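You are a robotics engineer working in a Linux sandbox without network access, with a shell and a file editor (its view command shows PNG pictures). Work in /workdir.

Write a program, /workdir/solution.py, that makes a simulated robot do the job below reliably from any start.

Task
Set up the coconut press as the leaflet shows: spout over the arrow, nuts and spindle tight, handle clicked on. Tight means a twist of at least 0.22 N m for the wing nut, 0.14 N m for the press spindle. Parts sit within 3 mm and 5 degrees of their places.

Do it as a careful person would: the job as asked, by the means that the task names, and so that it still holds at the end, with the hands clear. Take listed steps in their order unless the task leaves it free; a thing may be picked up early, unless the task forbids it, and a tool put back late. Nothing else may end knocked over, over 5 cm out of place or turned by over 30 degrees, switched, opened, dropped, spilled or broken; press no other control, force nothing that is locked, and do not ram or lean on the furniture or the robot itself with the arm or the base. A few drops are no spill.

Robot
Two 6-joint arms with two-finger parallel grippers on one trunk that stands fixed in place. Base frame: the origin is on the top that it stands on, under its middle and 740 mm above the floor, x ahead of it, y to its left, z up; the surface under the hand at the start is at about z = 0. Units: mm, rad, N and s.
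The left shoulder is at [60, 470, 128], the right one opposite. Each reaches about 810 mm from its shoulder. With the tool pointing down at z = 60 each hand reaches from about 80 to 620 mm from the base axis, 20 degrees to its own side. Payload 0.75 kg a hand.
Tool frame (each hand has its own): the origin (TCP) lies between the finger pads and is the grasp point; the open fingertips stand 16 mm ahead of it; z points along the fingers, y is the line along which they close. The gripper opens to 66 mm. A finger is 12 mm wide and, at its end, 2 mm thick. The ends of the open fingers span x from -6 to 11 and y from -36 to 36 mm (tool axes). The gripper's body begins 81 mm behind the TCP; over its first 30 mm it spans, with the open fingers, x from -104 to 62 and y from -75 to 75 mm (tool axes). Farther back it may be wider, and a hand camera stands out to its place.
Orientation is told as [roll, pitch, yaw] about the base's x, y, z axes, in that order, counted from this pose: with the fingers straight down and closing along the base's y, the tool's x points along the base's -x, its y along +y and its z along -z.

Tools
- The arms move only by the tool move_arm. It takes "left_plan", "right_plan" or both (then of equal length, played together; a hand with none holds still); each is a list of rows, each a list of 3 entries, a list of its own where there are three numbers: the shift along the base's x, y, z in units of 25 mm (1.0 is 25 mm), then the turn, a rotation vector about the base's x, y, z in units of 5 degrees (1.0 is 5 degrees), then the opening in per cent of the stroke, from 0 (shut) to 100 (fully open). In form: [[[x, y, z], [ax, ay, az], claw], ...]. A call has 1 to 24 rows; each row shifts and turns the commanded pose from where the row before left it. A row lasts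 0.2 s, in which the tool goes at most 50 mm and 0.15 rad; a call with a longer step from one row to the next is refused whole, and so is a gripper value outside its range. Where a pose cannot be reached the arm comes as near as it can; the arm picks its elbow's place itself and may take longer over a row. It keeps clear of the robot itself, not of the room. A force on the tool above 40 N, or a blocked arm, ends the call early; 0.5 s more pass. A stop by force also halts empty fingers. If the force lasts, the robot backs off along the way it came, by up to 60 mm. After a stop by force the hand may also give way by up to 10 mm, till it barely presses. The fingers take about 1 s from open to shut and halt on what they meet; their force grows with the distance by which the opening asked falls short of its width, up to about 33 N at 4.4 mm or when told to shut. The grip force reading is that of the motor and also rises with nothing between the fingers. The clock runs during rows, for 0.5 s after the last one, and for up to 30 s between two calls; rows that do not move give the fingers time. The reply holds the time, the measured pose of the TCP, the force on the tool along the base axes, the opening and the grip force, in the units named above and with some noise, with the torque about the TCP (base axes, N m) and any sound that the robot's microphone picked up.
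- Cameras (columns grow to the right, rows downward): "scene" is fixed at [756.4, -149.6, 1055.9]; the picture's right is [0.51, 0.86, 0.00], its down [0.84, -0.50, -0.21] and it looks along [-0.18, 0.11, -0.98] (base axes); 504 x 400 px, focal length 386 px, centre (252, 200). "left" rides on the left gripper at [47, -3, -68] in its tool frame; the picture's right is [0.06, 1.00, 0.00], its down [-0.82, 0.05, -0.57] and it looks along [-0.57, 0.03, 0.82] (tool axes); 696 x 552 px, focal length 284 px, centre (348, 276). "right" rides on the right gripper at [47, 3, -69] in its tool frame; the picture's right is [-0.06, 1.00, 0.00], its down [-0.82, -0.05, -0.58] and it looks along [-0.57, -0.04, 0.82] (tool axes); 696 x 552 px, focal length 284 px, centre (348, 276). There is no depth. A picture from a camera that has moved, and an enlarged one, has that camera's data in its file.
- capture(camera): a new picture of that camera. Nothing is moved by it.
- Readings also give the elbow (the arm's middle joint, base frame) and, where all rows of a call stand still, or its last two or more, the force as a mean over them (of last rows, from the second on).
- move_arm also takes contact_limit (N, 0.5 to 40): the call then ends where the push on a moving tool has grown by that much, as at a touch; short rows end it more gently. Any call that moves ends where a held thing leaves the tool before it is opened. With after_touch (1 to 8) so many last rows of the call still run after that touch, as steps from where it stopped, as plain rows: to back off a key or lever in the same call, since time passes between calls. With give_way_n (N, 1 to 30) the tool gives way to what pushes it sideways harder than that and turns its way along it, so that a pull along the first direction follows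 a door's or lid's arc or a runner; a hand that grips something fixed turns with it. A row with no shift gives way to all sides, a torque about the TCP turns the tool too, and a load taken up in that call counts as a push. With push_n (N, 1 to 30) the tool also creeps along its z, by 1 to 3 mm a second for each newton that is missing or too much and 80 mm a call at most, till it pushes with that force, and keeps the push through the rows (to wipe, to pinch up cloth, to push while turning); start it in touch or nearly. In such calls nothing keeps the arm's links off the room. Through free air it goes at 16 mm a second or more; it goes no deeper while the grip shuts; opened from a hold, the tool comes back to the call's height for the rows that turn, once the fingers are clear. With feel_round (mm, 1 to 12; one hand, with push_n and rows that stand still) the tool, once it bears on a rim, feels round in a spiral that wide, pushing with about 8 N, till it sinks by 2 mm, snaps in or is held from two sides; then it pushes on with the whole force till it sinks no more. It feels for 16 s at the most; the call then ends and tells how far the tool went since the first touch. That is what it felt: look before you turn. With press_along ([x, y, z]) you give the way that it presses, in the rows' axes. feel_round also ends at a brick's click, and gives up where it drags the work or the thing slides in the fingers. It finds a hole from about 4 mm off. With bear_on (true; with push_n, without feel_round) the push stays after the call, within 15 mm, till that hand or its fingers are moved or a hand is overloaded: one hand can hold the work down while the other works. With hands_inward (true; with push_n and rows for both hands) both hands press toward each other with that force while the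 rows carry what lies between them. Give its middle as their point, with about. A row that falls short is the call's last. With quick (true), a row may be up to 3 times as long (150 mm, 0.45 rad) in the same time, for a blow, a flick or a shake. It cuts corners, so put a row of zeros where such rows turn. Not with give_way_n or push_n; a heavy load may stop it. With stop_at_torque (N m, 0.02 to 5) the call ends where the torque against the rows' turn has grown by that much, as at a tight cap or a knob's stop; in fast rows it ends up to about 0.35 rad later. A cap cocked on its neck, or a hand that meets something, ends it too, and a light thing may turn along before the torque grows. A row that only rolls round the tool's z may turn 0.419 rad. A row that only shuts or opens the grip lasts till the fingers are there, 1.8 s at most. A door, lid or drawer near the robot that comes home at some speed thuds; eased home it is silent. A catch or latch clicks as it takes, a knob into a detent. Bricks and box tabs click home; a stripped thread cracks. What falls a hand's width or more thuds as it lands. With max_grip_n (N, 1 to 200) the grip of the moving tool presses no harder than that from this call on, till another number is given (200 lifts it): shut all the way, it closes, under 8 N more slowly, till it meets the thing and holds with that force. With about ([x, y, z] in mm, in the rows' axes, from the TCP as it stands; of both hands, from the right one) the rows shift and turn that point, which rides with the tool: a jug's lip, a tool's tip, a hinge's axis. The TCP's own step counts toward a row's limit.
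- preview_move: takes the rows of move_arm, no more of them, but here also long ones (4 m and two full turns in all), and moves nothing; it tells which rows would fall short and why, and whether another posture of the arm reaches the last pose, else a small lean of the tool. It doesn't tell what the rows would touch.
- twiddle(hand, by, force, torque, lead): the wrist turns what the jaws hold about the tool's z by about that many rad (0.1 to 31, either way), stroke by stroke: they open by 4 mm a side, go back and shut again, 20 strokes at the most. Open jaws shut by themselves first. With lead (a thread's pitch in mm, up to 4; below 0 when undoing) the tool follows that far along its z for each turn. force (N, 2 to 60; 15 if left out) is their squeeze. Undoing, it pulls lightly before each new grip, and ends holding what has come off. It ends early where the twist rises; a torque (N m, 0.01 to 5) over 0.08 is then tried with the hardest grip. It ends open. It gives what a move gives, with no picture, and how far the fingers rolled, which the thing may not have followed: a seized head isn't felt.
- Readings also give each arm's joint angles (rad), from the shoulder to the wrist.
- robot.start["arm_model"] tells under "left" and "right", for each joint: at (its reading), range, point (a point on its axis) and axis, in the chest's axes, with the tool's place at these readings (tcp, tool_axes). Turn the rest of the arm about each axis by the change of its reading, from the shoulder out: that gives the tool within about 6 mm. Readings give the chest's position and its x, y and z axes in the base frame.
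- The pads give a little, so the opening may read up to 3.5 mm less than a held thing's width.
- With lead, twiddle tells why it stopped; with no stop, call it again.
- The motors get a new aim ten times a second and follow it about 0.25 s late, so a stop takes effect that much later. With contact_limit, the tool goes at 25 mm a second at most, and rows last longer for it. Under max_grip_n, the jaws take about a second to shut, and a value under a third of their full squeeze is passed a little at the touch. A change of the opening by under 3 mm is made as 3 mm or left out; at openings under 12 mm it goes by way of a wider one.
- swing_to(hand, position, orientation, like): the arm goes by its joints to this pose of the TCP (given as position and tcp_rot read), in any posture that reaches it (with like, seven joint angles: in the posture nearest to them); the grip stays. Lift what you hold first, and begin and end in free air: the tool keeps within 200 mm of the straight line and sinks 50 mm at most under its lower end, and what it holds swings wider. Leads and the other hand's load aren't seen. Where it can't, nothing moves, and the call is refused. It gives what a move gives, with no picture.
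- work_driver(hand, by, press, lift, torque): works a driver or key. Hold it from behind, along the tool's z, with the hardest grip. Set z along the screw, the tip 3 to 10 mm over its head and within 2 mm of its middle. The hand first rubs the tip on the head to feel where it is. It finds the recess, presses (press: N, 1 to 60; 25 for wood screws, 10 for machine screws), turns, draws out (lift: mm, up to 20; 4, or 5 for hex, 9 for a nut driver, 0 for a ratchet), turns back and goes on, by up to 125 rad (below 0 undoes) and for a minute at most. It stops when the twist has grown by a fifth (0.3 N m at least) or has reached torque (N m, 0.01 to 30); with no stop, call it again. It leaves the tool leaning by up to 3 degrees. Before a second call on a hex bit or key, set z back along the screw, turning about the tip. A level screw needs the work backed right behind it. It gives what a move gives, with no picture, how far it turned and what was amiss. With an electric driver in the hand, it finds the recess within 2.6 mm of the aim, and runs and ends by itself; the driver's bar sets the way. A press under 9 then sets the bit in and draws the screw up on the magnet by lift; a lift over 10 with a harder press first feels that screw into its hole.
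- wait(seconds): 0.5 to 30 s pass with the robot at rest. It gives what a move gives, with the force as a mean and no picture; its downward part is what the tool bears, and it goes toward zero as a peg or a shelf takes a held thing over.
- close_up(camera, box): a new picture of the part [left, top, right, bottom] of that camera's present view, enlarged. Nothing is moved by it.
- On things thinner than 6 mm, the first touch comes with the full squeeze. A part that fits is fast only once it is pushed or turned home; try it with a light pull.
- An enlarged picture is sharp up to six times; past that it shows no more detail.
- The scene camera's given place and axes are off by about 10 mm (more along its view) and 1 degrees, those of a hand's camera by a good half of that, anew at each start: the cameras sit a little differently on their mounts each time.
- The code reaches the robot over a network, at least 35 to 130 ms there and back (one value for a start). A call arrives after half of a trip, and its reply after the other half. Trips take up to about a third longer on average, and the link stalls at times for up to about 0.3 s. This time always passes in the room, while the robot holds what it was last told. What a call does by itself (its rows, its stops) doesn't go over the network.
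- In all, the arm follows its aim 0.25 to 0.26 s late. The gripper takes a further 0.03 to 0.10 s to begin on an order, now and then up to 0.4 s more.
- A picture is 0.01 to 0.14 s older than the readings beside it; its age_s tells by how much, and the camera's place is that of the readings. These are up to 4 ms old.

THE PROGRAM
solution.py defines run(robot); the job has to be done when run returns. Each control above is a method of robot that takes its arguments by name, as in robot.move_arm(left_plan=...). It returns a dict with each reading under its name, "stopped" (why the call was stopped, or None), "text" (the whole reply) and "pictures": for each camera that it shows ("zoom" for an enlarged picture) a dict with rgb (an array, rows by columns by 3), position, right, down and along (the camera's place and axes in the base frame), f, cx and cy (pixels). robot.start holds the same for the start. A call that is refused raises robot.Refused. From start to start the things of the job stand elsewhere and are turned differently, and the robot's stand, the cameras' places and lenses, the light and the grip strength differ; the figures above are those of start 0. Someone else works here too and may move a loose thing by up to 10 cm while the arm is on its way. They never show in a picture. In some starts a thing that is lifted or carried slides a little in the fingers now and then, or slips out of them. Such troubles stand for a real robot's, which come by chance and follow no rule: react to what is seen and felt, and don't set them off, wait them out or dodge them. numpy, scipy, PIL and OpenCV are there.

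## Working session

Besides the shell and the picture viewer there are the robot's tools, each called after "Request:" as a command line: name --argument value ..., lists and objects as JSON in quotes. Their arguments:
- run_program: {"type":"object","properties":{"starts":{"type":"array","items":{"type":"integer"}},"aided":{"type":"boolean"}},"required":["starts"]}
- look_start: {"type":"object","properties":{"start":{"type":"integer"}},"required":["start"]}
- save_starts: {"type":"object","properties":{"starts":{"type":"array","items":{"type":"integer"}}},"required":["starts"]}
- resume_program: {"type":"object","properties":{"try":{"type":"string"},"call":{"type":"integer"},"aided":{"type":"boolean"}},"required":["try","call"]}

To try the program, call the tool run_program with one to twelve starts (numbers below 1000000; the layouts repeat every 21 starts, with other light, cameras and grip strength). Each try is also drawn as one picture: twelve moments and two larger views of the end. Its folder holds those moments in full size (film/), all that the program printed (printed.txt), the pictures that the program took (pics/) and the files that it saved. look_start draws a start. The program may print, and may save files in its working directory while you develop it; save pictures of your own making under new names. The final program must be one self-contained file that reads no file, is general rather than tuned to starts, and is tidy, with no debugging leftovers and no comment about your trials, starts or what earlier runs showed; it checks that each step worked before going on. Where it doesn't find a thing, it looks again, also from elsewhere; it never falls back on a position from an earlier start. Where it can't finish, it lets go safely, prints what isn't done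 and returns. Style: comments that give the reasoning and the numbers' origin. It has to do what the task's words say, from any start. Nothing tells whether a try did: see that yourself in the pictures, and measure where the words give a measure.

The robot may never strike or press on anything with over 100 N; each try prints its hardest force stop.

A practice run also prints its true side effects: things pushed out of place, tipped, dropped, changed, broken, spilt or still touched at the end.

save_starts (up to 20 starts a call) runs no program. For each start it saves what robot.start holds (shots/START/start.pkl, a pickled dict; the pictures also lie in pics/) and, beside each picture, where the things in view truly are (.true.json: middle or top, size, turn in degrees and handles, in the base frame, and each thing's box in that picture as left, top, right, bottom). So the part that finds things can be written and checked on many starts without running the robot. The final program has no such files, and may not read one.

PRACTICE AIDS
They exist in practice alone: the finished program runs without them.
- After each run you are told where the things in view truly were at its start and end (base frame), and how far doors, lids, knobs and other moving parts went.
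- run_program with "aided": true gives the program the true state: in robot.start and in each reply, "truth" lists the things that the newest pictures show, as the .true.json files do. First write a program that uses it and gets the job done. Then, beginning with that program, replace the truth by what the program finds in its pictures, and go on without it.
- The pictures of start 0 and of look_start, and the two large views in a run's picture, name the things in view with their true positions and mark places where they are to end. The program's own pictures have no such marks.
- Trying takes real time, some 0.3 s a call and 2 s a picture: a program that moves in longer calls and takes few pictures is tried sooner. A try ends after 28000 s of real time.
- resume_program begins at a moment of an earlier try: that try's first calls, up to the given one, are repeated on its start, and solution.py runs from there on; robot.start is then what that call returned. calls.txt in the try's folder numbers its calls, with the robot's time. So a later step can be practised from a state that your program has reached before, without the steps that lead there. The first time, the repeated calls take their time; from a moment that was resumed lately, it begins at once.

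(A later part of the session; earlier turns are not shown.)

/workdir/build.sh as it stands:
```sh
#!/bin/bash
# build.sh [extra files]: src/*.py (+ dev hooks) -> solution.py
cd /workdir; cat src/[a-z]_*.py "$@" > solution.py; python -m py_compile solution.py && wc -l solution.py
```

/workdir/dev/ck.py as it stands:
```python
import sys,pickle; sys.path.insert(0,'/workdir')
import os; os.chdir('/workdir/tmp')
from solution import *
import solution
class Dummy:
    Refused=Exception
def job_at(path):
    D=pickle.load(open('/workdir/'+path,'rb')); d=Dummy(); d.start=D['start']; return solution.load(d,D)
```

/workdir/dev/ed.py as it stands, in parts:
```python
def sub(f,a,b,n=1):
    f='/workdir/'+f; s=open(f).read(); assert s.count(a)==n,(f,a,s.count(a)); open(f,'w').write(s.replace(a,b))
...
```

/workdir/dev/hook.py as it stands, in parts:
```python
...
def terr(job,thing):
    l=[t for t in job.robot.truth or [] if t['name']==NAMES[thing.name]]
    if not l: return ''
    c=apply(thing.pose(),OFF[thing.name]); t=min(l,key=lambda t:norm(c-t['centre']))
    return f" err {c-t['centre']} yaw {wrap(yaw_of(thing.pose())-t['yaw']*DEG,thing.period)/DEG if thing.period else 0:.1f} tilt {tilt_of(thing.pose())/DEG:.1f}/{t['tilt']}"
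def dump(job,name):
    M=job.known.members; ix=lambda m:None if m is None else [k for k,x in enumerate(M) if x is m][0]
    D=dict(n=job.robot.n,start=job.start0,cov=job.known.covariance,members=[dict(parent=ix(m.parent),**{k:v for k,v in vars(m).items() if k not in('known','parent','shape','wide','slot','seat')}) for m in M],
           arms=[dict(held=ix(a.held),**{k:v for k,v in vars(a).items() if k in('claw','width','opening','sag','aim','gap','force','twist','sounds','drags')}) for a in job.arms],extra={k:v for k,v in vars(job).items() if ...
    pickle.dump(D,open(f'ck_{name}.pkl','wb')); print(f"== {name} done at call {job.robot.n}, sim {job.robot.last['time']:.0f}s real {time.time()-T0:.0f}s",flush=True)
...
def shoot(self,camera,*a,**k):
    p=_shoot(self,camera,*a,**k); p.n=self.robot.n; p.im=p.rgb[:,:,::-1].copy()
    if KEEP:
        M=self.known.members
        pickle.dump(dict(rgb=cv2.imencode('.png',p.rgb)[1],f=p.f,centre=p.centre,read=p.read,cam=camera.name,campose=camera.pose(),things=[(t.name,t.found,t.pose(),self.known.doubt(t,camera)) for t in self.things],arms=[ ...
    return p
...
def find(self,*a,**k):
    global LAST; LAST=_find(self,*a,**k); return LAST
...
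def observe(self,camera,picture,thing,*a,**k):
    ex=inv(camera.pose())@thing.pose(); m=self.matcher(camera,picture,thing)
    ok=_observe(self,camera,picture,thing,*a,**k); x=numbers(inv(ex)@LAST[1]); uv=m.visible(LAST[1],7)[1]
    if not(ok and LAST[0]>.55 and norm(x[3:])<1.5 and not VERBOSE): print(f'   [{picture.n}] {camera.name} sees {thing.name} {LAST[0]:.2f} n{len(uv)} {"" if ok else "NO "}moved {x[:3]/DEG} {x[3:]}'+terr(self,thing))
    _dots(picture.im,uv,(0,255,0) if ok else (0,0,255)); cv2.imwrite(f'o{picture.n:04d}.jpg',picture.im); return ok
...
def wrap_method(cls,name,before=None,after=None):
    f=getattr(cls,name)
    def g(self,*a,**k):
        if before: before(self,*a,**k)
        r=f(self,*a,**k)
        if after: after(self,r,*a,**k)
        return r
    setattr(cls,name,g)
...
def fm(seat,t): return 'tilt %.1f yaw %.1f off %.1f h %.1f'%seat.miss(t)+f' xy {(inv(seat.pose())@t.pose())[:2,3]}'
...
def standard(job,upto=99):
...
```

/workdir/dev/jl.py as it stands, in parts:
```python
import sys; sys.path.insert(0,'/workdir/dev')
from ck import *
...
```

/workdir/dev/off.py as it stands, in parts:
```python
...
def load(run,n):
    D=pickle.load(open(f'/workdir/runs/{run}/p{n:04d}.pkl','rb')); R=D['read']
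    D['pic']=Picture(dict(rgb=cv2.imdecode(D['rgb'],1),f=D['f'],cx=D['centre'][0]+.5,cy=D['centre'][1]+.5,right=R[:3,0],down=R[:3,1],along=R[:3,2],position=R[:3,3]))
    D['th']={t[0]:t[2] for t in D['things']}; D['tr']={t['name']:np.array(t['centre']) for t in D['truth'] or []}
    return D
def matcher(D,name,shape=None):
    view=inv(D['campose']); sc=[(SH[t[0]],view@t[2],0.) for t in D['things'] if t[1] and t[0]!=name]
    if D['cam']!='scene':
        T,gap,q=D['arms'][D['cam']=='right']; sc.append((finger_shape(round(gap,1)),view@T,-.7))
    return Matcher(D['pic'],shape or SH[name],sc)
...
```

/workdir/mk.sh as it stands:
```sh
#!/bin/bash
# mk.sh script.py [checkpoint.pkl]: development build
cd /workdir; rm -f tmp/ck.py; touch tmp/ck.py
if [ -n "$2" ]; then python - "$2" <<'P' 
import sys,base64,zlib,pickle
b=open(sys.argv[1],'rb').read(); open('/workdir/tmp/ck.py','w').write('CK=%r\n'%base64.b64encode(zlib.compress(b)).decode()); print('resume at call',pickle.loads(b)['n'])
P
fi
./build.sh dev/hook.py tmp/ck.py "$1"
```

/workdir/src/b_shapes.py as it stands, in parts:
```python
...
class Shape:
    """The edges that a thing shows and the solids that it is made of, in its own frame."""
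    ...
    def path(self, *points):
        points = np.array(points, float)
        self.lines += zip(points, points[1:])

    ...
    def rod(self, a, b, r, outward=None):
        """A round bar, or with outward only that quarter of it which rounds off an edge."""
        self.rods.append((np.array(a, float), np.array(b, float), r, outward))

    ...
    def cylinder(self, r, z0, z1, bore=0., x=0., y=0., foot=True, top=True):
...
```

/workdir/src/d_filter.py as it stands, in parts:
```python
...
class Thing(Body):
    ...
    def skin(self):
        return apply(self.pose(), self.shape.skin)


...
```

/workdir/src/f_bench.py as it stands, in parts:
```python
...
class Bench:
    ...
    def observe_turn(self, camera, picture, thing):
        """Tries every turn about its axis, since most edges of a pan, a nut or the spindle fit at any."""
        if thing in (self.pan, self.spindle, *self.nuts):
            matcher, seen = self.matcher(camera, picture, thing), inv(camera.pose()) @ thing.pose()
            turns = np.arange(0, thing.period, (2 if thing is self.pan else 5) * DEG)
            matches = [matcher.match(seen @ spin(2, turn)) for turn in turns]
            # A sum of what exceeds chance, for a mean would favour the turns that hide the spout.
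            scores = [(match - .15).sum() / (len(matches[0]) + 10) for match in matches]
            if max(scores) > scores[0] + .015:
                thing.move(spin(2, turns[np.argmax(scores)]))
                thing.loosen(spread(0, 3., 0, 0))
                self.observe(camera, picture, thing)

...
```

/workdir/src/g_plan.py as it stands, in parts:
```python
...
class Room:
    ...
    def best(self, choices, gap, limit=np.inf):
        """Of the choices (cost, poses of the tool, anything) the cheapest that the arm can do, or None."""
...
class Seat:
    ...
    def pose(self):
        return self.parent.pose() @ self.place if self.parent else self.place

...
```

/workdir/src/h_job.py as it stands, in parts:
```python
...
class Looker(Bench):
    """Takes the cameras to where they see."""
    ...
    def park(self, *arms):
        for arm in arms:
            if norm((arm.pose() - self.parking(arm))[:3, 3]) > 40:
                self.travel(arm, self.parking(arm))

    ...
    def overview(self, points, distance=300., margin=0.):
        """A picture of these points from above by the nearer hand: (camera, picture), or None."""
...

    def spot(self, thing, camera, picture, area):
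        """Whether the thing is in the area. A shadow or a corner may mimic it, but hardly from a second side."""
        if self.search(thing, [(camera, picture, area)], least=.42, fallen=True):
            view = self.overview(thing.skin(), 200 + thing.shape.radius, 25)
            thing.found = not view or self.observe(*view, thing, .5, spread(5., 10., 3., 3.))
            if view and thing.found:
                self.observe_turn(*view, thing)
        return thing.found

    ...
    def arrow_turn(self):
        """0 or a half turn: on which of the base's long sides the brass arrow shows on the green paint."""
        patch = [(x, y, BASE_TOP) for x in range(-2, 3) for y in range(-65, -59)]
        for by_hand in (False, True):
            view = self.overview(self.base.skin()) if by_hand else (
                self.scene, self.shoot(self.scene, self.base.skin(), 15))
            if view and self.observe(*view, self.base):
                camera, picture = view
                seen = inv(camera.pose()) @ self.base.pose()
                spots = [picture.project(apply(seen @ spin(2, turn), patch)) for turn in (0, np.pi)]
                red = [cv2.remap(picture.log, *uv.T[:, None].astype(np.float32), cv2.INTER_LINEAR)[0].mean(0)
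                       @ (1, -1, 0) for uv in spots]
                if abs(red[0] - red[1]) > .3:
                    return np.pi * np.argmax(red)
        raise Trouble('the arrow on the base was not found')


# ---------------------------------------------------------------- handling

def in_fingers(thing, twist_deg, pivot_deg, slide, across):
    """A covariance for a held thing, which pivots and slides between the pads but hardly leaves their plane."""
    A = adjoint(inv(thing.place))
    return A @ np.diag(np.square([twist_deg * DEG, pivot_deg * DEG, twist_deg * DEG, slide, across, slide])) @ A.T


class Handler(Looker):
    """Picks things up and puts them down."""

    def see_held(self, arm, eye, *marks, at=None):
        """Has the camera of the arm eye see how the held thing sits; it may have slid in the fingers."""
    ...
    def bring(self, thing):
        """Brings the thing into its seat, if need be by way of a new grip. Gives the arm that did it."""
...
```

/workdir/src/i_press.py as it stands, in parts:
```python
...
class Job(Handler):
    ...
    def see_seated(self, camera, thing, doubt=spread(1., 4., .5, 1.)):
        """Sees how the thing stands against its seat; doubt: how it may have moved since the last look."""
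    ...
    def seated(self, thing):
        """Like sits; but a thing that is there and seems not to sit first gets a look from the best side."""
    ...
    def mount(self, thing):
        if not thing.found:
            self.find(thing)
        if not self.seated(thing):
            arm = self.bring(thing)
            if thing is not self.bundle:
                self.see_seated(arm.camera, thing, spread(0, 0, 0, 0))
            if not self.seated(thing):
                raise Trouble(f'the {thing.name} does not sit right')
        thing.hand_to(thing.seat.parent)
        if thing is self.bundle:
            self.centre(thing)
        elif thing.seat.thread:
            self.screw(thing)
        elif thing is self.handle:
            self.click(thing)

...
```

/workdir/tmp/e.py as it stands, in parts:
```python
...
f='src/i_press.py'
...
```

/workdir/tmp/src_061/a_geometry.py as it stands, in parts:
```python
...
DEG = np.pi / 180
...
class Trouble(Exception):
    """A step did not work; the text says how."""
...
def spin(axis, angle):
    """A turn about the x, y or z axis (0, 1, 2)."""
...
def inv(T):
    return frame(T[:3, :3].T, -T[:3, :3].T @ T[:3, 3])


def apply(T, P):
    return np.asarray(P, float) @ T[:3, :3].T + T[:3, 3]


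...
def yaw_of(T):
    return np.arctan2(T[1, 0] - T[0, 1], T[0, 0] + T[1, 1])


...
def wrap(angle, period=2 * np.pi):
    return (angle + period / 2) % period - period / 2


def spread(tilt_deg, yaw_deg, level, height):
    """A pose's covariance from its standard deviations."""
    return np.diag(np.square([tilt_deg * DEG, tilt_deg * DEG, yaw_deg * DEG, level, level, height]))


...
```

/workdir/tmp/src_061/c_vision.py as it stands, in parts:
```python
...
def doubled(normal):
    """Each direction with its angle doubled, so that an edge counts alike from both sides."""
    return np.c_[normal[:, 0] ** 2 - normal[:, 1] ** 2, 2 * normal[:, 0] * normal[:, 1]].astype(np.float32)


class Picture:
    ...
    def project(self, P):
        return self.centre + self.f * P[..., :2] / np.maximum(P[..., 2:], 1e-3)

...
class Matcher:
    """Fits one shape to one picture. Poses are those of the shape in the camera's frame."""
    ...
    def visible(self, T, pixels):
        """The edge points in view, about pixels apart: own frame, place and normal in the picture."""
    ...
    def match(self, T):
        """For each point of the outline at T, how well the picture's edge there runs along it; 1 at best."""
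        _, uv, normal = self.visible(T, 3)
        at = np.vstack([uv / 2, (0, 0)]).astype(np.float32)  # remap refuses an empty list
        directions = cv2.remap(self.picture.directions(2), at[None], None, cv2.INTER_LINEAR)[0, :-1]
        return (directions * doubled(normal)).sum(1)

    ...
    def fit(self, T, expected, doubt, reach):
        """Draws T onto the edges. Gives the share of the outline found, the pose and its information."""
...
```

```bash
cd /workdir && cat src/d_filter.py src/g_plan.py
```

```text
# ---------------------------------------------------------------- what is known

class Filter:
    """A Kalman filter over six numbers for each member. The members form a tree of frames."""

    def __init__(self):
        self.members, self.covariance = [], np.zeros((0, 0))

    def add(self, member, covariance):
        self.members.append(member)
        self.covariance = np.pad(self.covariance, (0, 6))
        slot = slice(len(self.covariance) - 6, len(self.covariance))
        self.covariance[slot, slot] = covariance
        return slot

    def rates(self, body, viewer=None):
        """How the body moves against the viewer, in its own frame, per change of the state."""
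        J = np.zeros((6, len(self.covariance)))
        for member, sign in ((body, 1), (viewer, -1)):
            while member:
                J[:, member.slot] += sign * member.twists()
                member = member.parent
        return adjoint(inv(body.pose())) @ J

    def doubt(self, body, viewer=None):
        J = self.rates(body, viewer)
        return J @ self.covariance @ J.T

    def update(self, body, viewer, seen, information):
        """Takes in that the body was seen at this pose in the viewer's frame."""
        done = np.zeros(len(self.covariance))
        for _ in range(3):  # errors of several degrees are not linear enough for one round
            J = self.rates(body, viewer)
            miss = numbers(inv(body.pose()) @ (viewer.pose() if viewer else np.eye(4)) @ seen) + J @ done
            gain = self.covariance @ J.T @ np.linalg.solve(np.eye(6) + information @ J @ self.covariance @ J.T,
                                                           information)
            for member in self.members:
                member.nudge((gain @ miss - done)[member.slot])
            done = gain @ miss
        self.covariance -= gain @ J @ self.covariance
        self.covariance = (self.covariance + self.covariance.T) / 2


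class Body:
    """A frame at an uncertain place in its parent's frame."""

    def __init__(self, known, parent, place, covariance):
        self.known, self.parent, self.place = known, parent, place
        self.slot = known.add(self, covariance)

    def pose(self):
        return self.parent.pose() @ self.place if self.parent else self.place

    def twists(self):
        return adjoint(self.pose())

    def nudge(self, x):
        self.place = self.place @ motion(x)

    def move(self, M):
        """Moves the body by M, given in its own frame."""
        change = np.eye(len(self.known.covariance))
        change[self.slot, self.slot] = adjoint(inv(M))
        self.known.covariance = change @ self.known.covariance @ change.T
        self.place = self.place @ M

    def loosen(self, covariance, keep=1.):
        """Keeps that share of what is known about the place and adds new doubt."""
        self.known.covariance[self.slot] *= keep
        self.known.covariance[:, self.slot] *= keep
        self.known.covariance[self.slot, self.slot] += covariance

    def put(self, parent, place, covariance):
        self.parent, self.place = parent, place
        self.loosen(covariance, keep=0.)

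    def hand_to(self, parent):
        """From now on the body moves with another parent."""
        change = np.eye(len(self.known.covariance))
        change[self.slot] = self.known.rates(self, parent)
        self.known.covariance = change @ self.known.covariance @ change.T
        self.parent, self.place = parent, inv(parent.pose()) @ self.pose() if parent else self.pose()


class Thing(Body):
    """period: the turn about its z after which it looks the same; 0 for a round thing.

    falls: the ways to lie from which one hand can set it up again, as turns (deg) about its x and its z.
    """

    def __init__(self, known, name, shape, period, *falls):
        super().__init__(known, None, np.eye(4), np.zeros((6, 6)))
        self.name, self.shape, self.period, self.falls = name, shape, period, falls
        self.found, self.seat, self.grasps_tried, self.mimics = False, None, [], []

    def at_seat(self, point):
        return self.seat is not None and norm(self.seat.pose()[:2, 3] - point[:2]) < 15

    def skin(self):
        return apply(self.pose(), self.shape.skin)


class Linkage:
    """An arm's six joints, each of which truly stands at its reading plus an unknown offset.

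    The angles are counted so that the tool's axes are Rz(a) Ry(b + c) Rz(d) Ry(e) Rz(f), with
    the elbow up and e above 0.
    """

    def __init__(self, known, parent, model, chest):
        points = np.array(model['point']) + chest
        tcp = np.array(model['tcp']) + chest
        self.parent, self.shoulder = parent, points[1]
        self.lengths = norm([points[3] - points[1], points[5] - points[3], tcp - points[5]], axis=1)
        self.q = self.angles(frame(np.array(model['tool_axes']).T, tcp))
        # The waist and the rolls have ranges that are the same both ways, so their signs don't matter.
        joints = [0, 1, 3, 4, 5, 6]
        zero = (self.q - np.array(model['at'])[joints]) * [0, 1, 1, 0, 1, 0]
        self.limits = np.array(model['range'])[joints] + zero[:, None]
        self.offsets = np.zeros(6)
        self.slot = known.add(self, np.diag(np.square(np.array([1., 1.2, 1.5, 3.5, 3.5, 3.5]) * DEG)))

    def frames(self, q):
        upper, fore, hand = self.lengths
        frames = [frame(None, self.shoulder)]
        for axis, angle, length in zip((2, 1, 1, 2, 1, 2), q, (0, 0, upper, fore, 0, 0)):
            frames.append(frames[-1] @ shift(z=length) @ spin(axis, angle))
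        return frames[1:] + [frames[-1] @ shift(z=hand)]

    def tool(self, q):
        return self.frames(q)[-1]

    def angles(self, T):
        """The joint angles for a pose of the tool; out of reach the elbow comes out straight."""
        upper, fore, hand = self.lengths
        x, y, z = T[:3, 3] - hand * T[:3, 2] - self.shoulder
        a = np.arctan2(y, x)
        c = np.arccos(np.clip((x * x + y * y + z * z - upper ** 2 - fore ** 2) / (2 * upper * fore), -1, 1))
        b = np.arctan2(np.hypot(x, y), z) - np.arctan2(fore * np.sin(c), upper + fore * np.cos(c))
        M = (spin(2, a) @ spin(1, b + c)).T[:3, :3] @ T[:3, :3]
        return np.array([a, b, c, np.arctan2(M[1, 2], M[0, 2]), tilt_of(M), np.arctan2(M[2, 1], -M[2, 0])])

    def pose(self):
        return self.parent.pose() @ self.tool(self.q + self.offsets)

    def twists(self):
        stand = self.parent.pose()
        return np.array([adjoint(stand @ F)[:, axis]
                         for F, axis in zip(self.frames(self.q + self.offsets), (2, 1, 1, 2, 1, 2))]).T

    def nudge(self, x):
        self.offsets = self.offsets + x


# ---------------------------------------------------------------- planning

class Room:
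    """What one arm has to keep clear of."""

    def __init__(self, bench, arm, moved=None, alone=False):
        """moved: other poses for some things, None for those that are gone. alone: the other arm will give way."""
        poses = {thing: thing.pose() for thing in bench.things if thing.found and thing is not arm.held}
        self.arm, self.solids = arm, [(t.shape, T) for t, T in (poses | (moved or {})).items() if T is not None]
        if not alone:
            self.solids += [solid for other in bench.arms if other is not arm for solid in other.solids()]
        # A plan keeps some 4 mm of reach and of room in hand for how the thing comes to sit in the fingers.
        self.least_slack, self.least_room = (.07, 3.) if arm.held else (.15, 7.)

    def distance(self, shape, T):
        return min(apart(shape, T, *solid) for solid in self.solids)

    def clearance(self, q, gap=None, loaded=False):
        """The room round the arm. The fingers are known best, so they get 6 mm for free; the links lose 5."""
        solids = self.arm.solids(q, gap)
        if loaded:
            solids.append((self.arm.held.shape, solids[0][1] @ self.arm.held.place))
        return min(min(self.distance(shape, T), apply(T, shape.skin)[:, 2].min()) + bonus
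                   for (shape, T), bonus in zip(solids, (6, 0, -5, -5, 6)))

    def strain(self, poses):
        """A cost for being near the end of the reach or of a joint in these poses; inf beyond them."""
        angles = [self.arm.angles(T) for T in poses]
        slack = min(self.arm.slack(q) for q in angles)
        return 3 * max(.5 - slack, 0) + .1 * abs(angles[0][5]) if slack > self.least_slack else np.inf

    def best(self, choices, gap, limit=np.inf):
        """Of the choices (cost, poses of the tool, anything) the cheapest that the arm can do, or None."""
        ranked = sorted(((cost + self.strain(poses), k) for k, (cost, poses, _) in enumerate(choices)))
        best = None
        for cost, k in ranked:
            if cost >= limit:
                break
            room = np.inf
            for T in choices[k][1]:
                room = min(room, self.clearance(self.arm.angles(T), gap)) if room > self.least_room else room
            cost += .1 * max(15 - room, 0)
            if room > self.least_room and cost < limit:
                limit, best = cost, (cost, choices[k][2])
        return best

    def route(self, goal):
        """Up, across and down to the goal, as low as leaves 22 mm: three paths of readings."""
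        arm, start, routes = self.arm, self.arm.pose(), []
        loaded = arm.held is not None
        ends = [(T[:3, 3], self.clearance(arm.angles(T), loaded=loaded)) for T in (start, goal)]
        for z in range(int(min(start[2, 3], goal[2, 3])), 380, 25):
            a, b = (T if z <= T[2, 3] else arm.raised(T, z) for T in (start, goal))
            qa, qb = arm.angles(a), arm.angles(b)
            legs = [arm.straight(a), list(np.linspace(qa, qb, 2 + int(np.abs(qb - qa).max() / .06))[1:]),
                    arm.straight(goal, b)]
            if min(arm.slack(q) for q in legs[0][1:] + legs[1] + legs[2]) < -.05:
                continue
            spare = np.inf
            for q in legs[0] + legs[1] + legs[2]:
                at = arm.pose_at(q)[:3, 3]
                # Near its ends the way can't have more room than they have.
                wanted = min(22., *(room - 2 + .1 * norm(at - p) for p, room in ends))
                spare = min(spare, self.clearance(q, loaded=loaded) - wanted)
                if spare < -12:
                    break
            routes.append((spare, legs))
            if spare >= 0:
                break
        spare, legs = max(routes, key=lambda r: r[0], default=(-np.inf, None))
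        if spare < -12:
            raise Trouble(f'the {arm.side} arm finds no free way')
        return legs


class Hold:
    """The ways to grip a thing.

    point: what comes between the pads, depth mm behind the fingers' ends. width: the thing's
    thickness there. play: how much wider the fingers come. closing: the turns about the point's
    vertical, with 0 for closing along y. round_by: the turns of all that about the thing's axis.
    Each grasp has a cost and the tool's pose on the thing as it is taken and as it is carried.
    """

    def __init__(self, point, depth, width, play, closing=(0,), round_by=(0,), leans=(-20, 40), sideways=(0,),
                 force=200):
        def grasp(a, b, lean, side):
            # The lower finger keeps its height, and the pads' middle lies 3 mm along the tool's x.
            return (spin(2, a * DEG) @ shift(*point) @ shift(z=width / 3 * abs(side * DEG)) @ spin(2, b * DEG)
                    @ spin(0, side * DEG) @ pointing(0, lean * DEG) @ shift(-3, 0, depth - 16))

        self.width, self.opening, self.force = width, min(width + play, OPEN), force
        # A lean to the side costs most: the pads meet the faces askew and tip the thing till they lie flat.
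        self.grasps = sorted(
            ((abs(lean) / (40 if lean > 0 else 25) + abs(side) / 6, grasp(a, b, lean, side), grasp(a, b, lean, 0))
             for a in round_by for b in closing for lean in range(leans[0], leans[1] + 1, 10 if round_by[1:] else 5)
             for side in {*sideways, *np.negative(sideways)}), key=lambda g: g[0])


HOLDS = {
    'pan': Hold((50.7, 0, 19), 7, 2.7, 15, (90, -90), [a for a in range(0, 360, 15) if abs(a - 270) > 20],
                sideways=(0, 5, 10)),
    'basket': Hold((34.5, 0, 61), 9, 3, 15, (90, -90), leans=(-40, 50), sideways=(0, 5, 10)),
    # Soft food keeps a dent from about 7 N on.
    'bundle': Hold((0, 0, 45), 5, 57, 15, leans=(0, 60), force=5),
    'plate': Hold((0, 0, 26), 10, 22.2, 18, leans=(0, 50)),
    'beam': Hold((0, 0, 11), 6, 30, 16, sideways=(0, 4, 8, 12, 16)),
    'wing nut': Hold((0, 0, 17), 8, 38, 14, (90,), leans=(-50, 60)),  # by the ends of its wings
    'spindle': Hold((0, 0, 66), 7, 31.5, 16, round_by=(0, 30, 60), leans=(-50, 60)),  # its collar has 12 lobes
    'handle': Hold((0, 0, 10), 5, 24, 16),
}


def twins(period):
    """The turns about its z that leave a thing as it is."""
    return [spin(2, a) for a in np.arange(0, 2 * np.pi - .01, period or 15 * DEG)]


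def lifted(T, *heights):
    return [shift(z=z) @ T for z in heights]


class Thread:
    """pitch in mm, tight in N m. To run it down the fingers grip at the height grip.

    lock: the height, turn and gap at which they bear on it without relying on friction.
    """

    def __init__(self, pitch, tight, stroke, grip, lock):
        self.pitch, self.tight, self.stroke, self.grip, self.lock = pitch, tight, stroke, grip, lock


class Seat:
    """A thing's place, in the frame of the first of the marks: the things that show where it is.

    Heights count from the final one. mouth: where the thing enters. rise: where it is clear of the
    posts. release: where the fingers let go. within: the tilt, yaw (deg) and offset (mm) that still
    enter. way: 'slide' it in, 'feel' for the hole, or 'drop' it the last bit.
    """

    def __init__(self, marks, place, period, mouth, rise, within, release=0., way='slide', thread=None):
        self.marks, self.place, self.period, self.mouth, self.rise = marks, place, period, mouth, rise
        self.within, self.release, self.way, self.thread = (*within, 1.5), release, way, thread
        self.parent = marks[0] if marks else None

    def pose(self):
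        return self.parent.pose() @ self.place if self.parent else self.place

    def goals(self):
        return [self.pose() @ S for S in twins(self.period)]

    def miss(self, thing):
        """How the thing stands against its place: tilt and yaw (deg), offset of its middle and height (mm)."""
        T = inv(self.pose()) @ thing.pose()
        middle = apply(T, (0, 0, thing.shape.bounds[1][2] / 2))
        return tilt_of(T) / DEG, wrap(yaw_of(T), self.period) / DEG if self.period else 0., norm(middle[:2]), T[2, 3]


def lift_of(thing, T):
    """How far a thing is lifted straight from the pose T."""
    if thing.at_seat(T[:3, 3]):
        return thing.seat.rise - (T - thing.seat.pose())[2, 3]
    return SPINDLE_SUNK + 11 if thing.name == 'spindle' else 20


def plan_transfer(bench, thing, start, seat):
    """The arm, the grasp and its number with which to take the thing from the pose start to the seat, or None."""
    hold, lift, limit, plan = HOLDS[thing.name], lift_of(thing, start), np.inf, None
    for arm in bench.arms:
        here, there = Room(bench, arm, {thing: start}, alone=True), Room(bench, arm, {thing: None}, alone=True)
        for number, (cost, taken, carried) in enumerate(hold.grasps):
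            if cost >= limit:
                break
            cost += .5 * thing.grasps_tried.count((arm.side, number))  # what failed once may fail again
            takes = [(cost, lifted(start @ S @ taken, 0, lift), S @ taken) for S in twins(thing.period)]
            puts = [(0., lifted(goal @ carried, seat.release, seat.rise), None) for goal in seat.goals()]
            least = min(there.strain(poses) for _, poses, _ in puts)
            take = least < np.inf and here.best(takes, hold.opening, limit - least)
            put = take and there.best(puts, hold.width + 10, limit - take[0])
            if put:
                limit, plan = take[0] + put[0], (arm, take[1], number)
    return plan


def free_places(bench, thing, near):
    """Seats on the table, the board or the rack with room all round the thing, the nearest first."""
    if thing is bench.spindle:  # it would not stand on its nose
        yield Seat([bench.rack], shift(60, 60, RACK_TOP - SPINDLE_SUNK), 0, SPINDLE_SUNK, 35, (1., 10., .6))
        return
    others = [t for t in bench.things if t.found and t is not thing]
    grid = [(x, y) for x in range(300, 541, 40) for y in range(-440, 441, 40)]
    for x, y in sorted(grid, key=lambda spot: norm(spot - near)):
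        T = bench.resting(thing, x, y, np.pi / 2)[0]
        on = [slab for slab in (bench.board, bench.rack)
              if (np.abs(apply(inv(slab.pose()) @ T, thing.shape.skin)[:, :2]) < (125, 145)).all()]
        if all(apart(thing.shape, T, t.shape, t.pose()) > (15 if t in (bench.board, bench.rack) else 30)
               for t in others if t not in on):
            yield Seat([], T, thing.period, 0, 25, (2., 10., 4.))


def beyond_reach(thing):
    """What no hand can get at may not be the thing at all, so the search is to go on elsewhere."""
    thing.found = False
    thing.mimics.append(thing.pose())
    return Trouble(f'the {thing.name} is out of reach')


def plan_stopover(bench, thing):
    """Where no single grip serves both ends: a place on the way, with the plan to get there."""
    near = (thing.pose()[:2, 3] + 2 * thing.seat.pose()[:2, 3]) / 3
    for place in itertools.islice(free_places(bench, thing, near), 25):
        plan = plan_transfer(bench, thing, thing.pose(), place)
        if plan and plan_transfer(bench, thing, place.pose(), thing.seat):
            return place, plan
    raise beyond_reach(thing)
```

```bash
cd /workdir && cat > dev/sp.py <<'E'
from off import *
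import os
spout=Shape(); spout.rod((0,-53,12.2),(0,-81,12.2),5.4)
rows=[]
for run in sorted(os.listdir('/workdir/runs')):
    if run[:3] not in('060','062','066','067'): continue
    ns=sorted(int(f[-8:-4]) for f in glob.glob(f'/workdir/runs/{run}/p0*.pkl'))
    for n in [n for n in ns if n<260]+ns[-2:]:
        D=load(run,n); t=[t for t in D['things'] if t[0]=='pan'][0]
        tr=[x for x in D['truth'] or [] if x['name']=='drip pan']
        if not t[1] or not tr: continue
        m=matcher(D,'pan'); T=inv(D['campose'])@t[2]
        uv=m.picture.project(apply(T,(0,0,12)))
        if (uv<0).any() or (uv>m.picture.size).any(): continue
        sh,T,_=m.fit(T,T,3*t[3]+spread(.5,3,2,1),8)
        if sh<.45: continue
        k=round(wrap(tr[0]['yaw']*DEG-yaw_of(D['campose']@T),2*np.pi)/(60*DEG)); T=T@spin(2,k*60*DEG)
        out=[]
        for j in range(6):
            U=T@spin(2,j*60*DEG); body=Shape(); body.cylinder(52,0,26,bore=49.35)
            ms=Matcher(m.picture,spout,m.screens+[(body,U,0.)])
            mt=ms.match(U); f=ms.fit(U,U,spread(.3,1.5,.3,.3),5)[0]
            out.append((len(mt),mt.mean() if len(mt) else 0,f))
        rows.append((run,n,D['cam'],norm(T[:3,3]),m.picture.f/norm(T[:3,3]),np.array(out)))
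    print(run,len(rows),flush=True)
pickle.dump(rows,open('/workdir/tmp/sp.pkl','wb'))
E
cd dev && time python sp.py | tail -2; cat > /workdir/tmp/a.py <<'E'
import pickle,numpy as np
np.set_printoptions(precision=2,suppress=True,linewidth=200)
R=pickle.load(open('/workdir/tmp/sp.pkl','rb'))
for name,sel in (('scene',lambda r:r[2]=='scene'),('hand far',lambda r:r[2]!='scene' and r[3]>200),('hand near',lambda r:r[2]!='scene' and r[3]<=200)):
    A=np.array([r[5] for r in R if sel(r)]); px=np.array([r[4] for r in R if sel(r)])
    full=A[:,:,0]/(56*px[:,None]/3)
    ok=(A[:,:,0]>=20)&(full>.6)
    for c,nm in((1,'match'),(2,'fit')):
        t=A[:,0,c][ok[:,0]]; f=A[:,1:,c][ok[:,1:]]
        print(name,nm,len(t),'true',np.percentile(t,[0,2,10,50]),len(f),'false',np.percentile(f,[50,90,98,99.5,100]))
E
python /workdir/tmp/a.py
```

```text
067_start78 841
067_start87 869
scene match 35 true [0.55 0.58 0.64 0.72] 103 false [-0.21 -0.12 -0.05  0.01  0.06]
scene fit 35 true [0.33 0.35 0.4  0.49] 103 false [0.02 0.06 0.09 0.11 0.12]
hand far match 46 true [0.35 0.39 0.46 0.69] 109 false [-0.13 -0.05 -0.01  0.06  0.09]
hand far fit 46 true [0.3  0.3  0.33 0.42] 109 false [0.02 0.05 0.08 0.11 0.13]
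hand near match 136 true [0.32 0.5  0.71 0.83] 666 false [-0.08 -0.02  0.01  0.05  0.28]
hand near fit 136 true [0.16 0.31 0.47 0.68] 666 false [0.02 0.07 0.1  0.13 0.24]
real	2m38.091s
user	2m11.804s
sys	0m1.690s
```

```bash
cd /workdir && cp -r src tmp/src_067 && cat > tmp/e.py <<'E'
import sys; sys.path.insert(0,'/workdir/dev')
from ed import *
sub('c_vision','''        """For each point of the outline at T, how well the picture's edge there runs along it; 1 at best."""
        _, uv, normal = self.visible(T, 3)
''','''        """The points of the outline at T, and how well the picture's edge runs along each; 1 at best."""
        P, uv, normal = self.visible(T, 3)
''')
sub('c_vision',"        return (directions * doubled(normal)).sum(1)","        return P, (directions * doubled(normal)).sum(1)")
sub('f_bench',"matcher.match(seen @ spin(2, turn)) for turn","matcher.match(seen @ spin(2, turn))[1] for turn")
sub('h_job','''    def spot(self, thing''','''    def views(self, thing, margin):
        """Pictures of the thing, each taken only when it is asked for: from afar, then twice by hand."""
        self.park(*self.arms)
        yield self.scene, self.shoot(self.scene, thing.skin(), margin)
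        yield from filter(None, (self.overview(thing.skin(), distance, margin) for distance in (300, 220)))

    def spot(self, thing''')
sub('h_job','''        for by_hand in (False, True):
            view = self.overview(self.base.skin()) if by_hand else (
                self.scene, self.shoot(self.scene, self.base.skin(), 15))
            if view and self.observe(*view, self.base):
                camera, picture = view
''','''        for camera, picture in self.views(self.base, 15):
            if self.observe(camera, picture, self.base):
''')
sub('h_job','''        raise Trouble('the arrow on the base was not found')
''','''        raise Trouble('the arrow on the base was not found')

    def see_spout(self):
        """Looks at the pan till the spout itself shows, for its rim and six pins fit every 60 degrees."""
        pan = self.pan
        for camera, picture in self.views(pan, 35):
            if self.observe(camera, picture, pan):
                self.observe_turn(camera, picture, pan)
                points, match = self.matcher(camera, picture, pan).match(inv(camera.pose()) @ pan.pose())
                spout = match[points[:, 1] < -53]
                if spout.sum() > .25 * (len(spout) + 20):  # a true edge matches by about 0.7, none by about 0
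                    return
        pan.found = False
        raise Trouble('the spout was not seen')
''')
sub('i_press','''            self.find(thing)
        if not self.seated(thing):
            arm = self.bring(thing)
            if thing is not self.bundle:
                self.see_seated(arm.camera, thing, spread(0, 0, 0, 0))
''','''            self.find(thing)
        if thing is self.pan:
            self.see_spout()
        if not self.seated(thing):
            arm = self.bring(thing)
            if thing is not self.bundle:
                self.see_seated(arm.camera, thing, spread(0, 0, 0, 0))
            if thing is self.pan:
                self.see_spout()
''')
E
cat dev/ed.py; python tmp/e.py && cat >> dev/hook.py <<'E'
_match=Matcher.match
def match(self,T):
    global LASTM; LASTM=_match(self,T); return LASTM
Matcher.match=match
_views=Looker.views
def views(j,thing,margin):
    for c,p in _views(j,thing,margin):
        print(f'   [{p.n}] view of {thing.name} by {c.name}'); yield c,p
        if thing is j.pan: s=LASTM[1][LASTM[0][:,1]<-53]; print(f'   spout NOT seen n {len(s)} score {s.sum()/(len(s)+20):.2f}')
Looker.views=views
def _sp(j,r): s=LASTM[1][LASTM[0][:,1]<-53]; print(f'   spout seen n {len(s)} score {s.sum()/(len(s)+20):.2f}',terr(j,j.pan),fm(j.pan.seat,j.pan))
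wrap_method(Looker,'see_spout',None,_sp)
E
cat dev/r0.py; cat > dev/r22.py <<'E'
def script(job):
    job.done=0; standard(job,1)
E
./mk.sh dev/r22.py runs/067_start87/ck_1pan.pkl
```

```text
def sub(f,a,b,n=1):
    f='/workdir/'+f; s=open(f).read(); assert s.count(a)==n,(f,a,s.count(a)); open(f,'w').write(s.replace(a,b))
def cut(f,a,b,new):
    "replaces from a up to (not including) b"
    f='/workdir/'+f; s=open(f).read(); assert s.count(a)==1,(f,a,s.count(a)); i=s.index(a); j=s.index(b,i) if b else len(s); open(f,'w').write(s[:i]+new+s[j:])
VERBOSE=False
resume at call 154
2317 solution.pyTraceback (most recent call last):
  File "/workdir/tmp/e.py", line 3, in <module>
    sub('c_vision','''        """For each point of the outline at T, how well the picture's edge there runs along it; 1 at best."""
    ~~~^^^^^^^^^^^^^^^^^^^^^^^^^^^^^^^^^^^^^^^^^^^^^^^^^^^^^^^^^^^^^^^^^^^^^^^^^^^^^^^^^^^^^^^^^^^^^^^^^^^^^^^^^^^^^^^^^^^^^^^^^^^^
            _, uv, normal = self.visible(T, 3)
            ^^^^^^^^^^^^^^^^^^^^^^^^^^^^^^^^^^
    ''','''        """The points of the outline at T, and how well the picture's edge runs along each; 1 at best."""
    ^^^^^^^^^^^^^^^^^^^^^^^^^^^^^^^^^^^^^^^^^^^^^^^^^^^^^^^^^^^^^^^^^^^^^^^^^^^^^^^^^^^^^^^^^^^^^^^^^^^^^^^^^^^^^^^^
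            P, uv, normal = self.visible(T, 3)
            ^^^^^^^^^^^^^^^^^^^^^^^^^^^^^^^^^^
    ''')
    ^^^^
  File "/workdir/dev/ed.py", line 2, in sub
    f='/workdir/'+f; s=open(f).read(); assert s.count(a)==n,(f,a,s.count(a)); open(f,'w').write(s.replace(a,b))
                       ~~~~^^^
FileNotFoundError: [Errno 2] No such file or directory: '/workdir/c_vision'
```

```bash
cd /workdir && sed -i -E "s/^sub\('([a-z]_[a-z]+)'/sub('src\/\1.py'/" tmp/e.py && python tmp/e.py && cat >> dev/hook.py <<'E'
_match=Matcher.match
def match(self,T):
    global LASTM; LASTM=_match(self,T); return LASTM
Matcher.match=match
_views=Looker.views
def views(j,thing,margin):
    for c,p in _views(j,thing,margin):
        print(f'   [{p.n}] view of {thing.name} by {c.name}'); yield c,p
        if thing is j.pan: s=LASTM[1][LASTM[0][:,1]<-53]; print(f'   spout NOT seen n {len(s)} score {s.sum()/(len(s)+20):.2f}')
Looker.views=views
def _sp(j,r): s=LASTM[1][LASTM[0][:,1]<-53]; print(f'   spout seen n {len(s)} score {s.sum()/(len(s)+20):.2f}',terr(j,j.pan),fm(j.pan.seat,j.pan))
wrap_method(Looker,'see_spout',None,_sp)
E
./mk.sh dev/r22.py runs/067_start87/ck_1pan.pkl
```

```text
resume at call 154
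2349 solution.py
```

Request:
resume_program --try "067_start87" --call 154 --aided true

```text
start 87: the program ran to its end; ended at 403 s after 86 calls; force stops 0; side effects: none; picture: runs/068_start87/film.png
truly, at the start (base frame, mm): coconut press base middle [524.0, -23.0, 80.0], turned 100.0 degrees; drip pan middle [593.0, -272.0, 23.0], turned -27.0 degrees; pierced basket middle [394.0, -362.0, 45.0], turned 81.0 degrees; grated coconut bundle middle [412.0, -460.0, 38.0], turned 73.0 degrees; pressing plate middle [546.0, -423.0, 28.0], turned 4.0 degrees; cross beam middle [647.0, 223.0, 41.0], turned 92.0 degrees; wing nut middle [570.0, 155.0, 40.0], turned 92.0 degrees; wing nut middle [567.0, 230.0, 40.0], turned 92.0 degrees; press spindle middle [485.0, 297.0, 49.0], turned 92.0 degrees; red press handle middle [469.0, 186.0, 37.0], turned 92.0 degrees; coconut press leaflet middle [210.0, -19.0, 133.0], turned 88.0 degrees; press parts board middle [530.0, -335.0, 5.0], turned 90.0 degrees
truly, at the end (base frame, mm): coconut press base middle [373.0, -27.0, 80.0], turned 88.0 degrees; drip pan middle [388.0, -28.0, 31.0], turned 88.0 degrees; pierced basket middle [394.0, -362.0, 45.0], turned 81.0 degrees; grated coconut bundle middle [412.0, -460.0, 38.0], turned 73.0 degrees; pressing plate middle [546.0, -423.0, 28.0], turned 4.0 degrees; cross beam middle [647.0, 223.0, 41.0], turned 92.0 degrees; wing nut middle [570.0, 155.0, 40.0], turned 92.0 degrees; wing nut middle [567.0, 230.0, 40.0], turned 92.0 degrees; press spindle middle [485.0, 297.0, 49.0], turned 92.0 degrees; red press handle middle [469.0, 186.0, 37.0], turned 92.0 degrees; press parts board middle [530.0, -335.0, 5.0], turned 90.0 degrees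; press parts rack middle [547.0, 239.0, 15.0], turned 92.0 degrees
```

```bash
cd /workdir && cut -c1-200 runs/068*/printed.txt
```

```text
   [160] view of pan by scene
   spout seen n 30 score 0.50  err [ 3.3  0.3 -0.1] yaw 0.5 tilt 0.2/0 tilt 0.2 yaw 60.5 off 1.1 h -0.1 xy [-0.4  1.1]
   [164] SEATED pan tilt 0.3 yaw 60.2 off 1.0 h 0.2 xy [-0.4  0.9] TRUE rel [ 7. 12. 31.] yaw 60.0 tilt 0
[164] take pan right lean 10/0 at [376.  -27.1  18.2]
   gap 2.0 33.3
   to free place [540. -80.   0.]
   [184] r tilt 0.5 yaw 0.3 off 3.1 h 22.9 xy [ 1.8 -2.6] f [-1.4, -1.8, -0.4]
   [187] r tilt 0.1 yaw -1.1 off 1.4 h 5.6 xy [1.3 0.6] f [4.6, 5.5, 0.3]
   [192] r tilt 0.6 yaw -0.4 off 0.4 h 0.8 xy [ 0.4 -0. ] f [1.2, 2.4, -1.4]
   [195] right sees pan 0.76 n275 moved [ 0.7 -0.1  0.1] [0.7 0.3 1.8] err [ 4.3  1.  -0.4] yaw 0.6 tilt 0.1/0
[195] take pan right lean 10/0 at [539.8 -78.9  -0.5]
   [206] right sees pan 0.62 n160 moved [-0.3 -0.2  2.9] [ 1.9  1.4 -0.2] err [ 4.5  2.5 -0.2] yaw 0.5 tilt 1.1/1
   gap 1.2 33.7
   [209] r tilt 0.2 yaw 0.1 off 1.9 h 151.0 xy [0.2 1.9] f [3.4, 6.4, -0.3]
   [214] r tilt 1.0 yaw 0.2 off 0.8 h 10.6 xy [-0.6  0.8] f [0.6, 0.7, -3.0]
   [231] r tilt 0.4 yaw 0.3 off 1.4 h 0.1 xy [ 1.4 -0.4] f [1.8, 1.2, -1.3]
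   [233] r tilt 0.6 yaw -0.3 off 0.4 h 0.6 xy [-0.3  0.4] f [0.4, 0.5, -3.3]
   [236] right sees pan 0.84 n249 moved [-0.5 -0.1  0.1] [-0.4  0.4 -2.2] err [2.7 0.3 0.5] yaw -0.1 tilt 0.1/0
   [236] SEATED pan tilt 0.2 yaw -0.1 off 0.9 h 0.0 xy [-0.6  0.7] TRUE rel [15. -1. 31.] yaw 0.0 tilt 0
   [240] view of pan by scene
   spout seen n 30 score 0.35  err [ 2.7  0.1 -0. ] yaw -0.2 tilt 0.1/0 tilt 0.1 yaw -0.2 off 0.9 h -0.0 xy [-0.6  0.7]
== 1pan done at call 240, sim 402s real 340s
                                                                                                                                                                                                        
```

```bash
cd /workdir
./mk.sh dev/r0.py
```

```text
2347 solution.py
```

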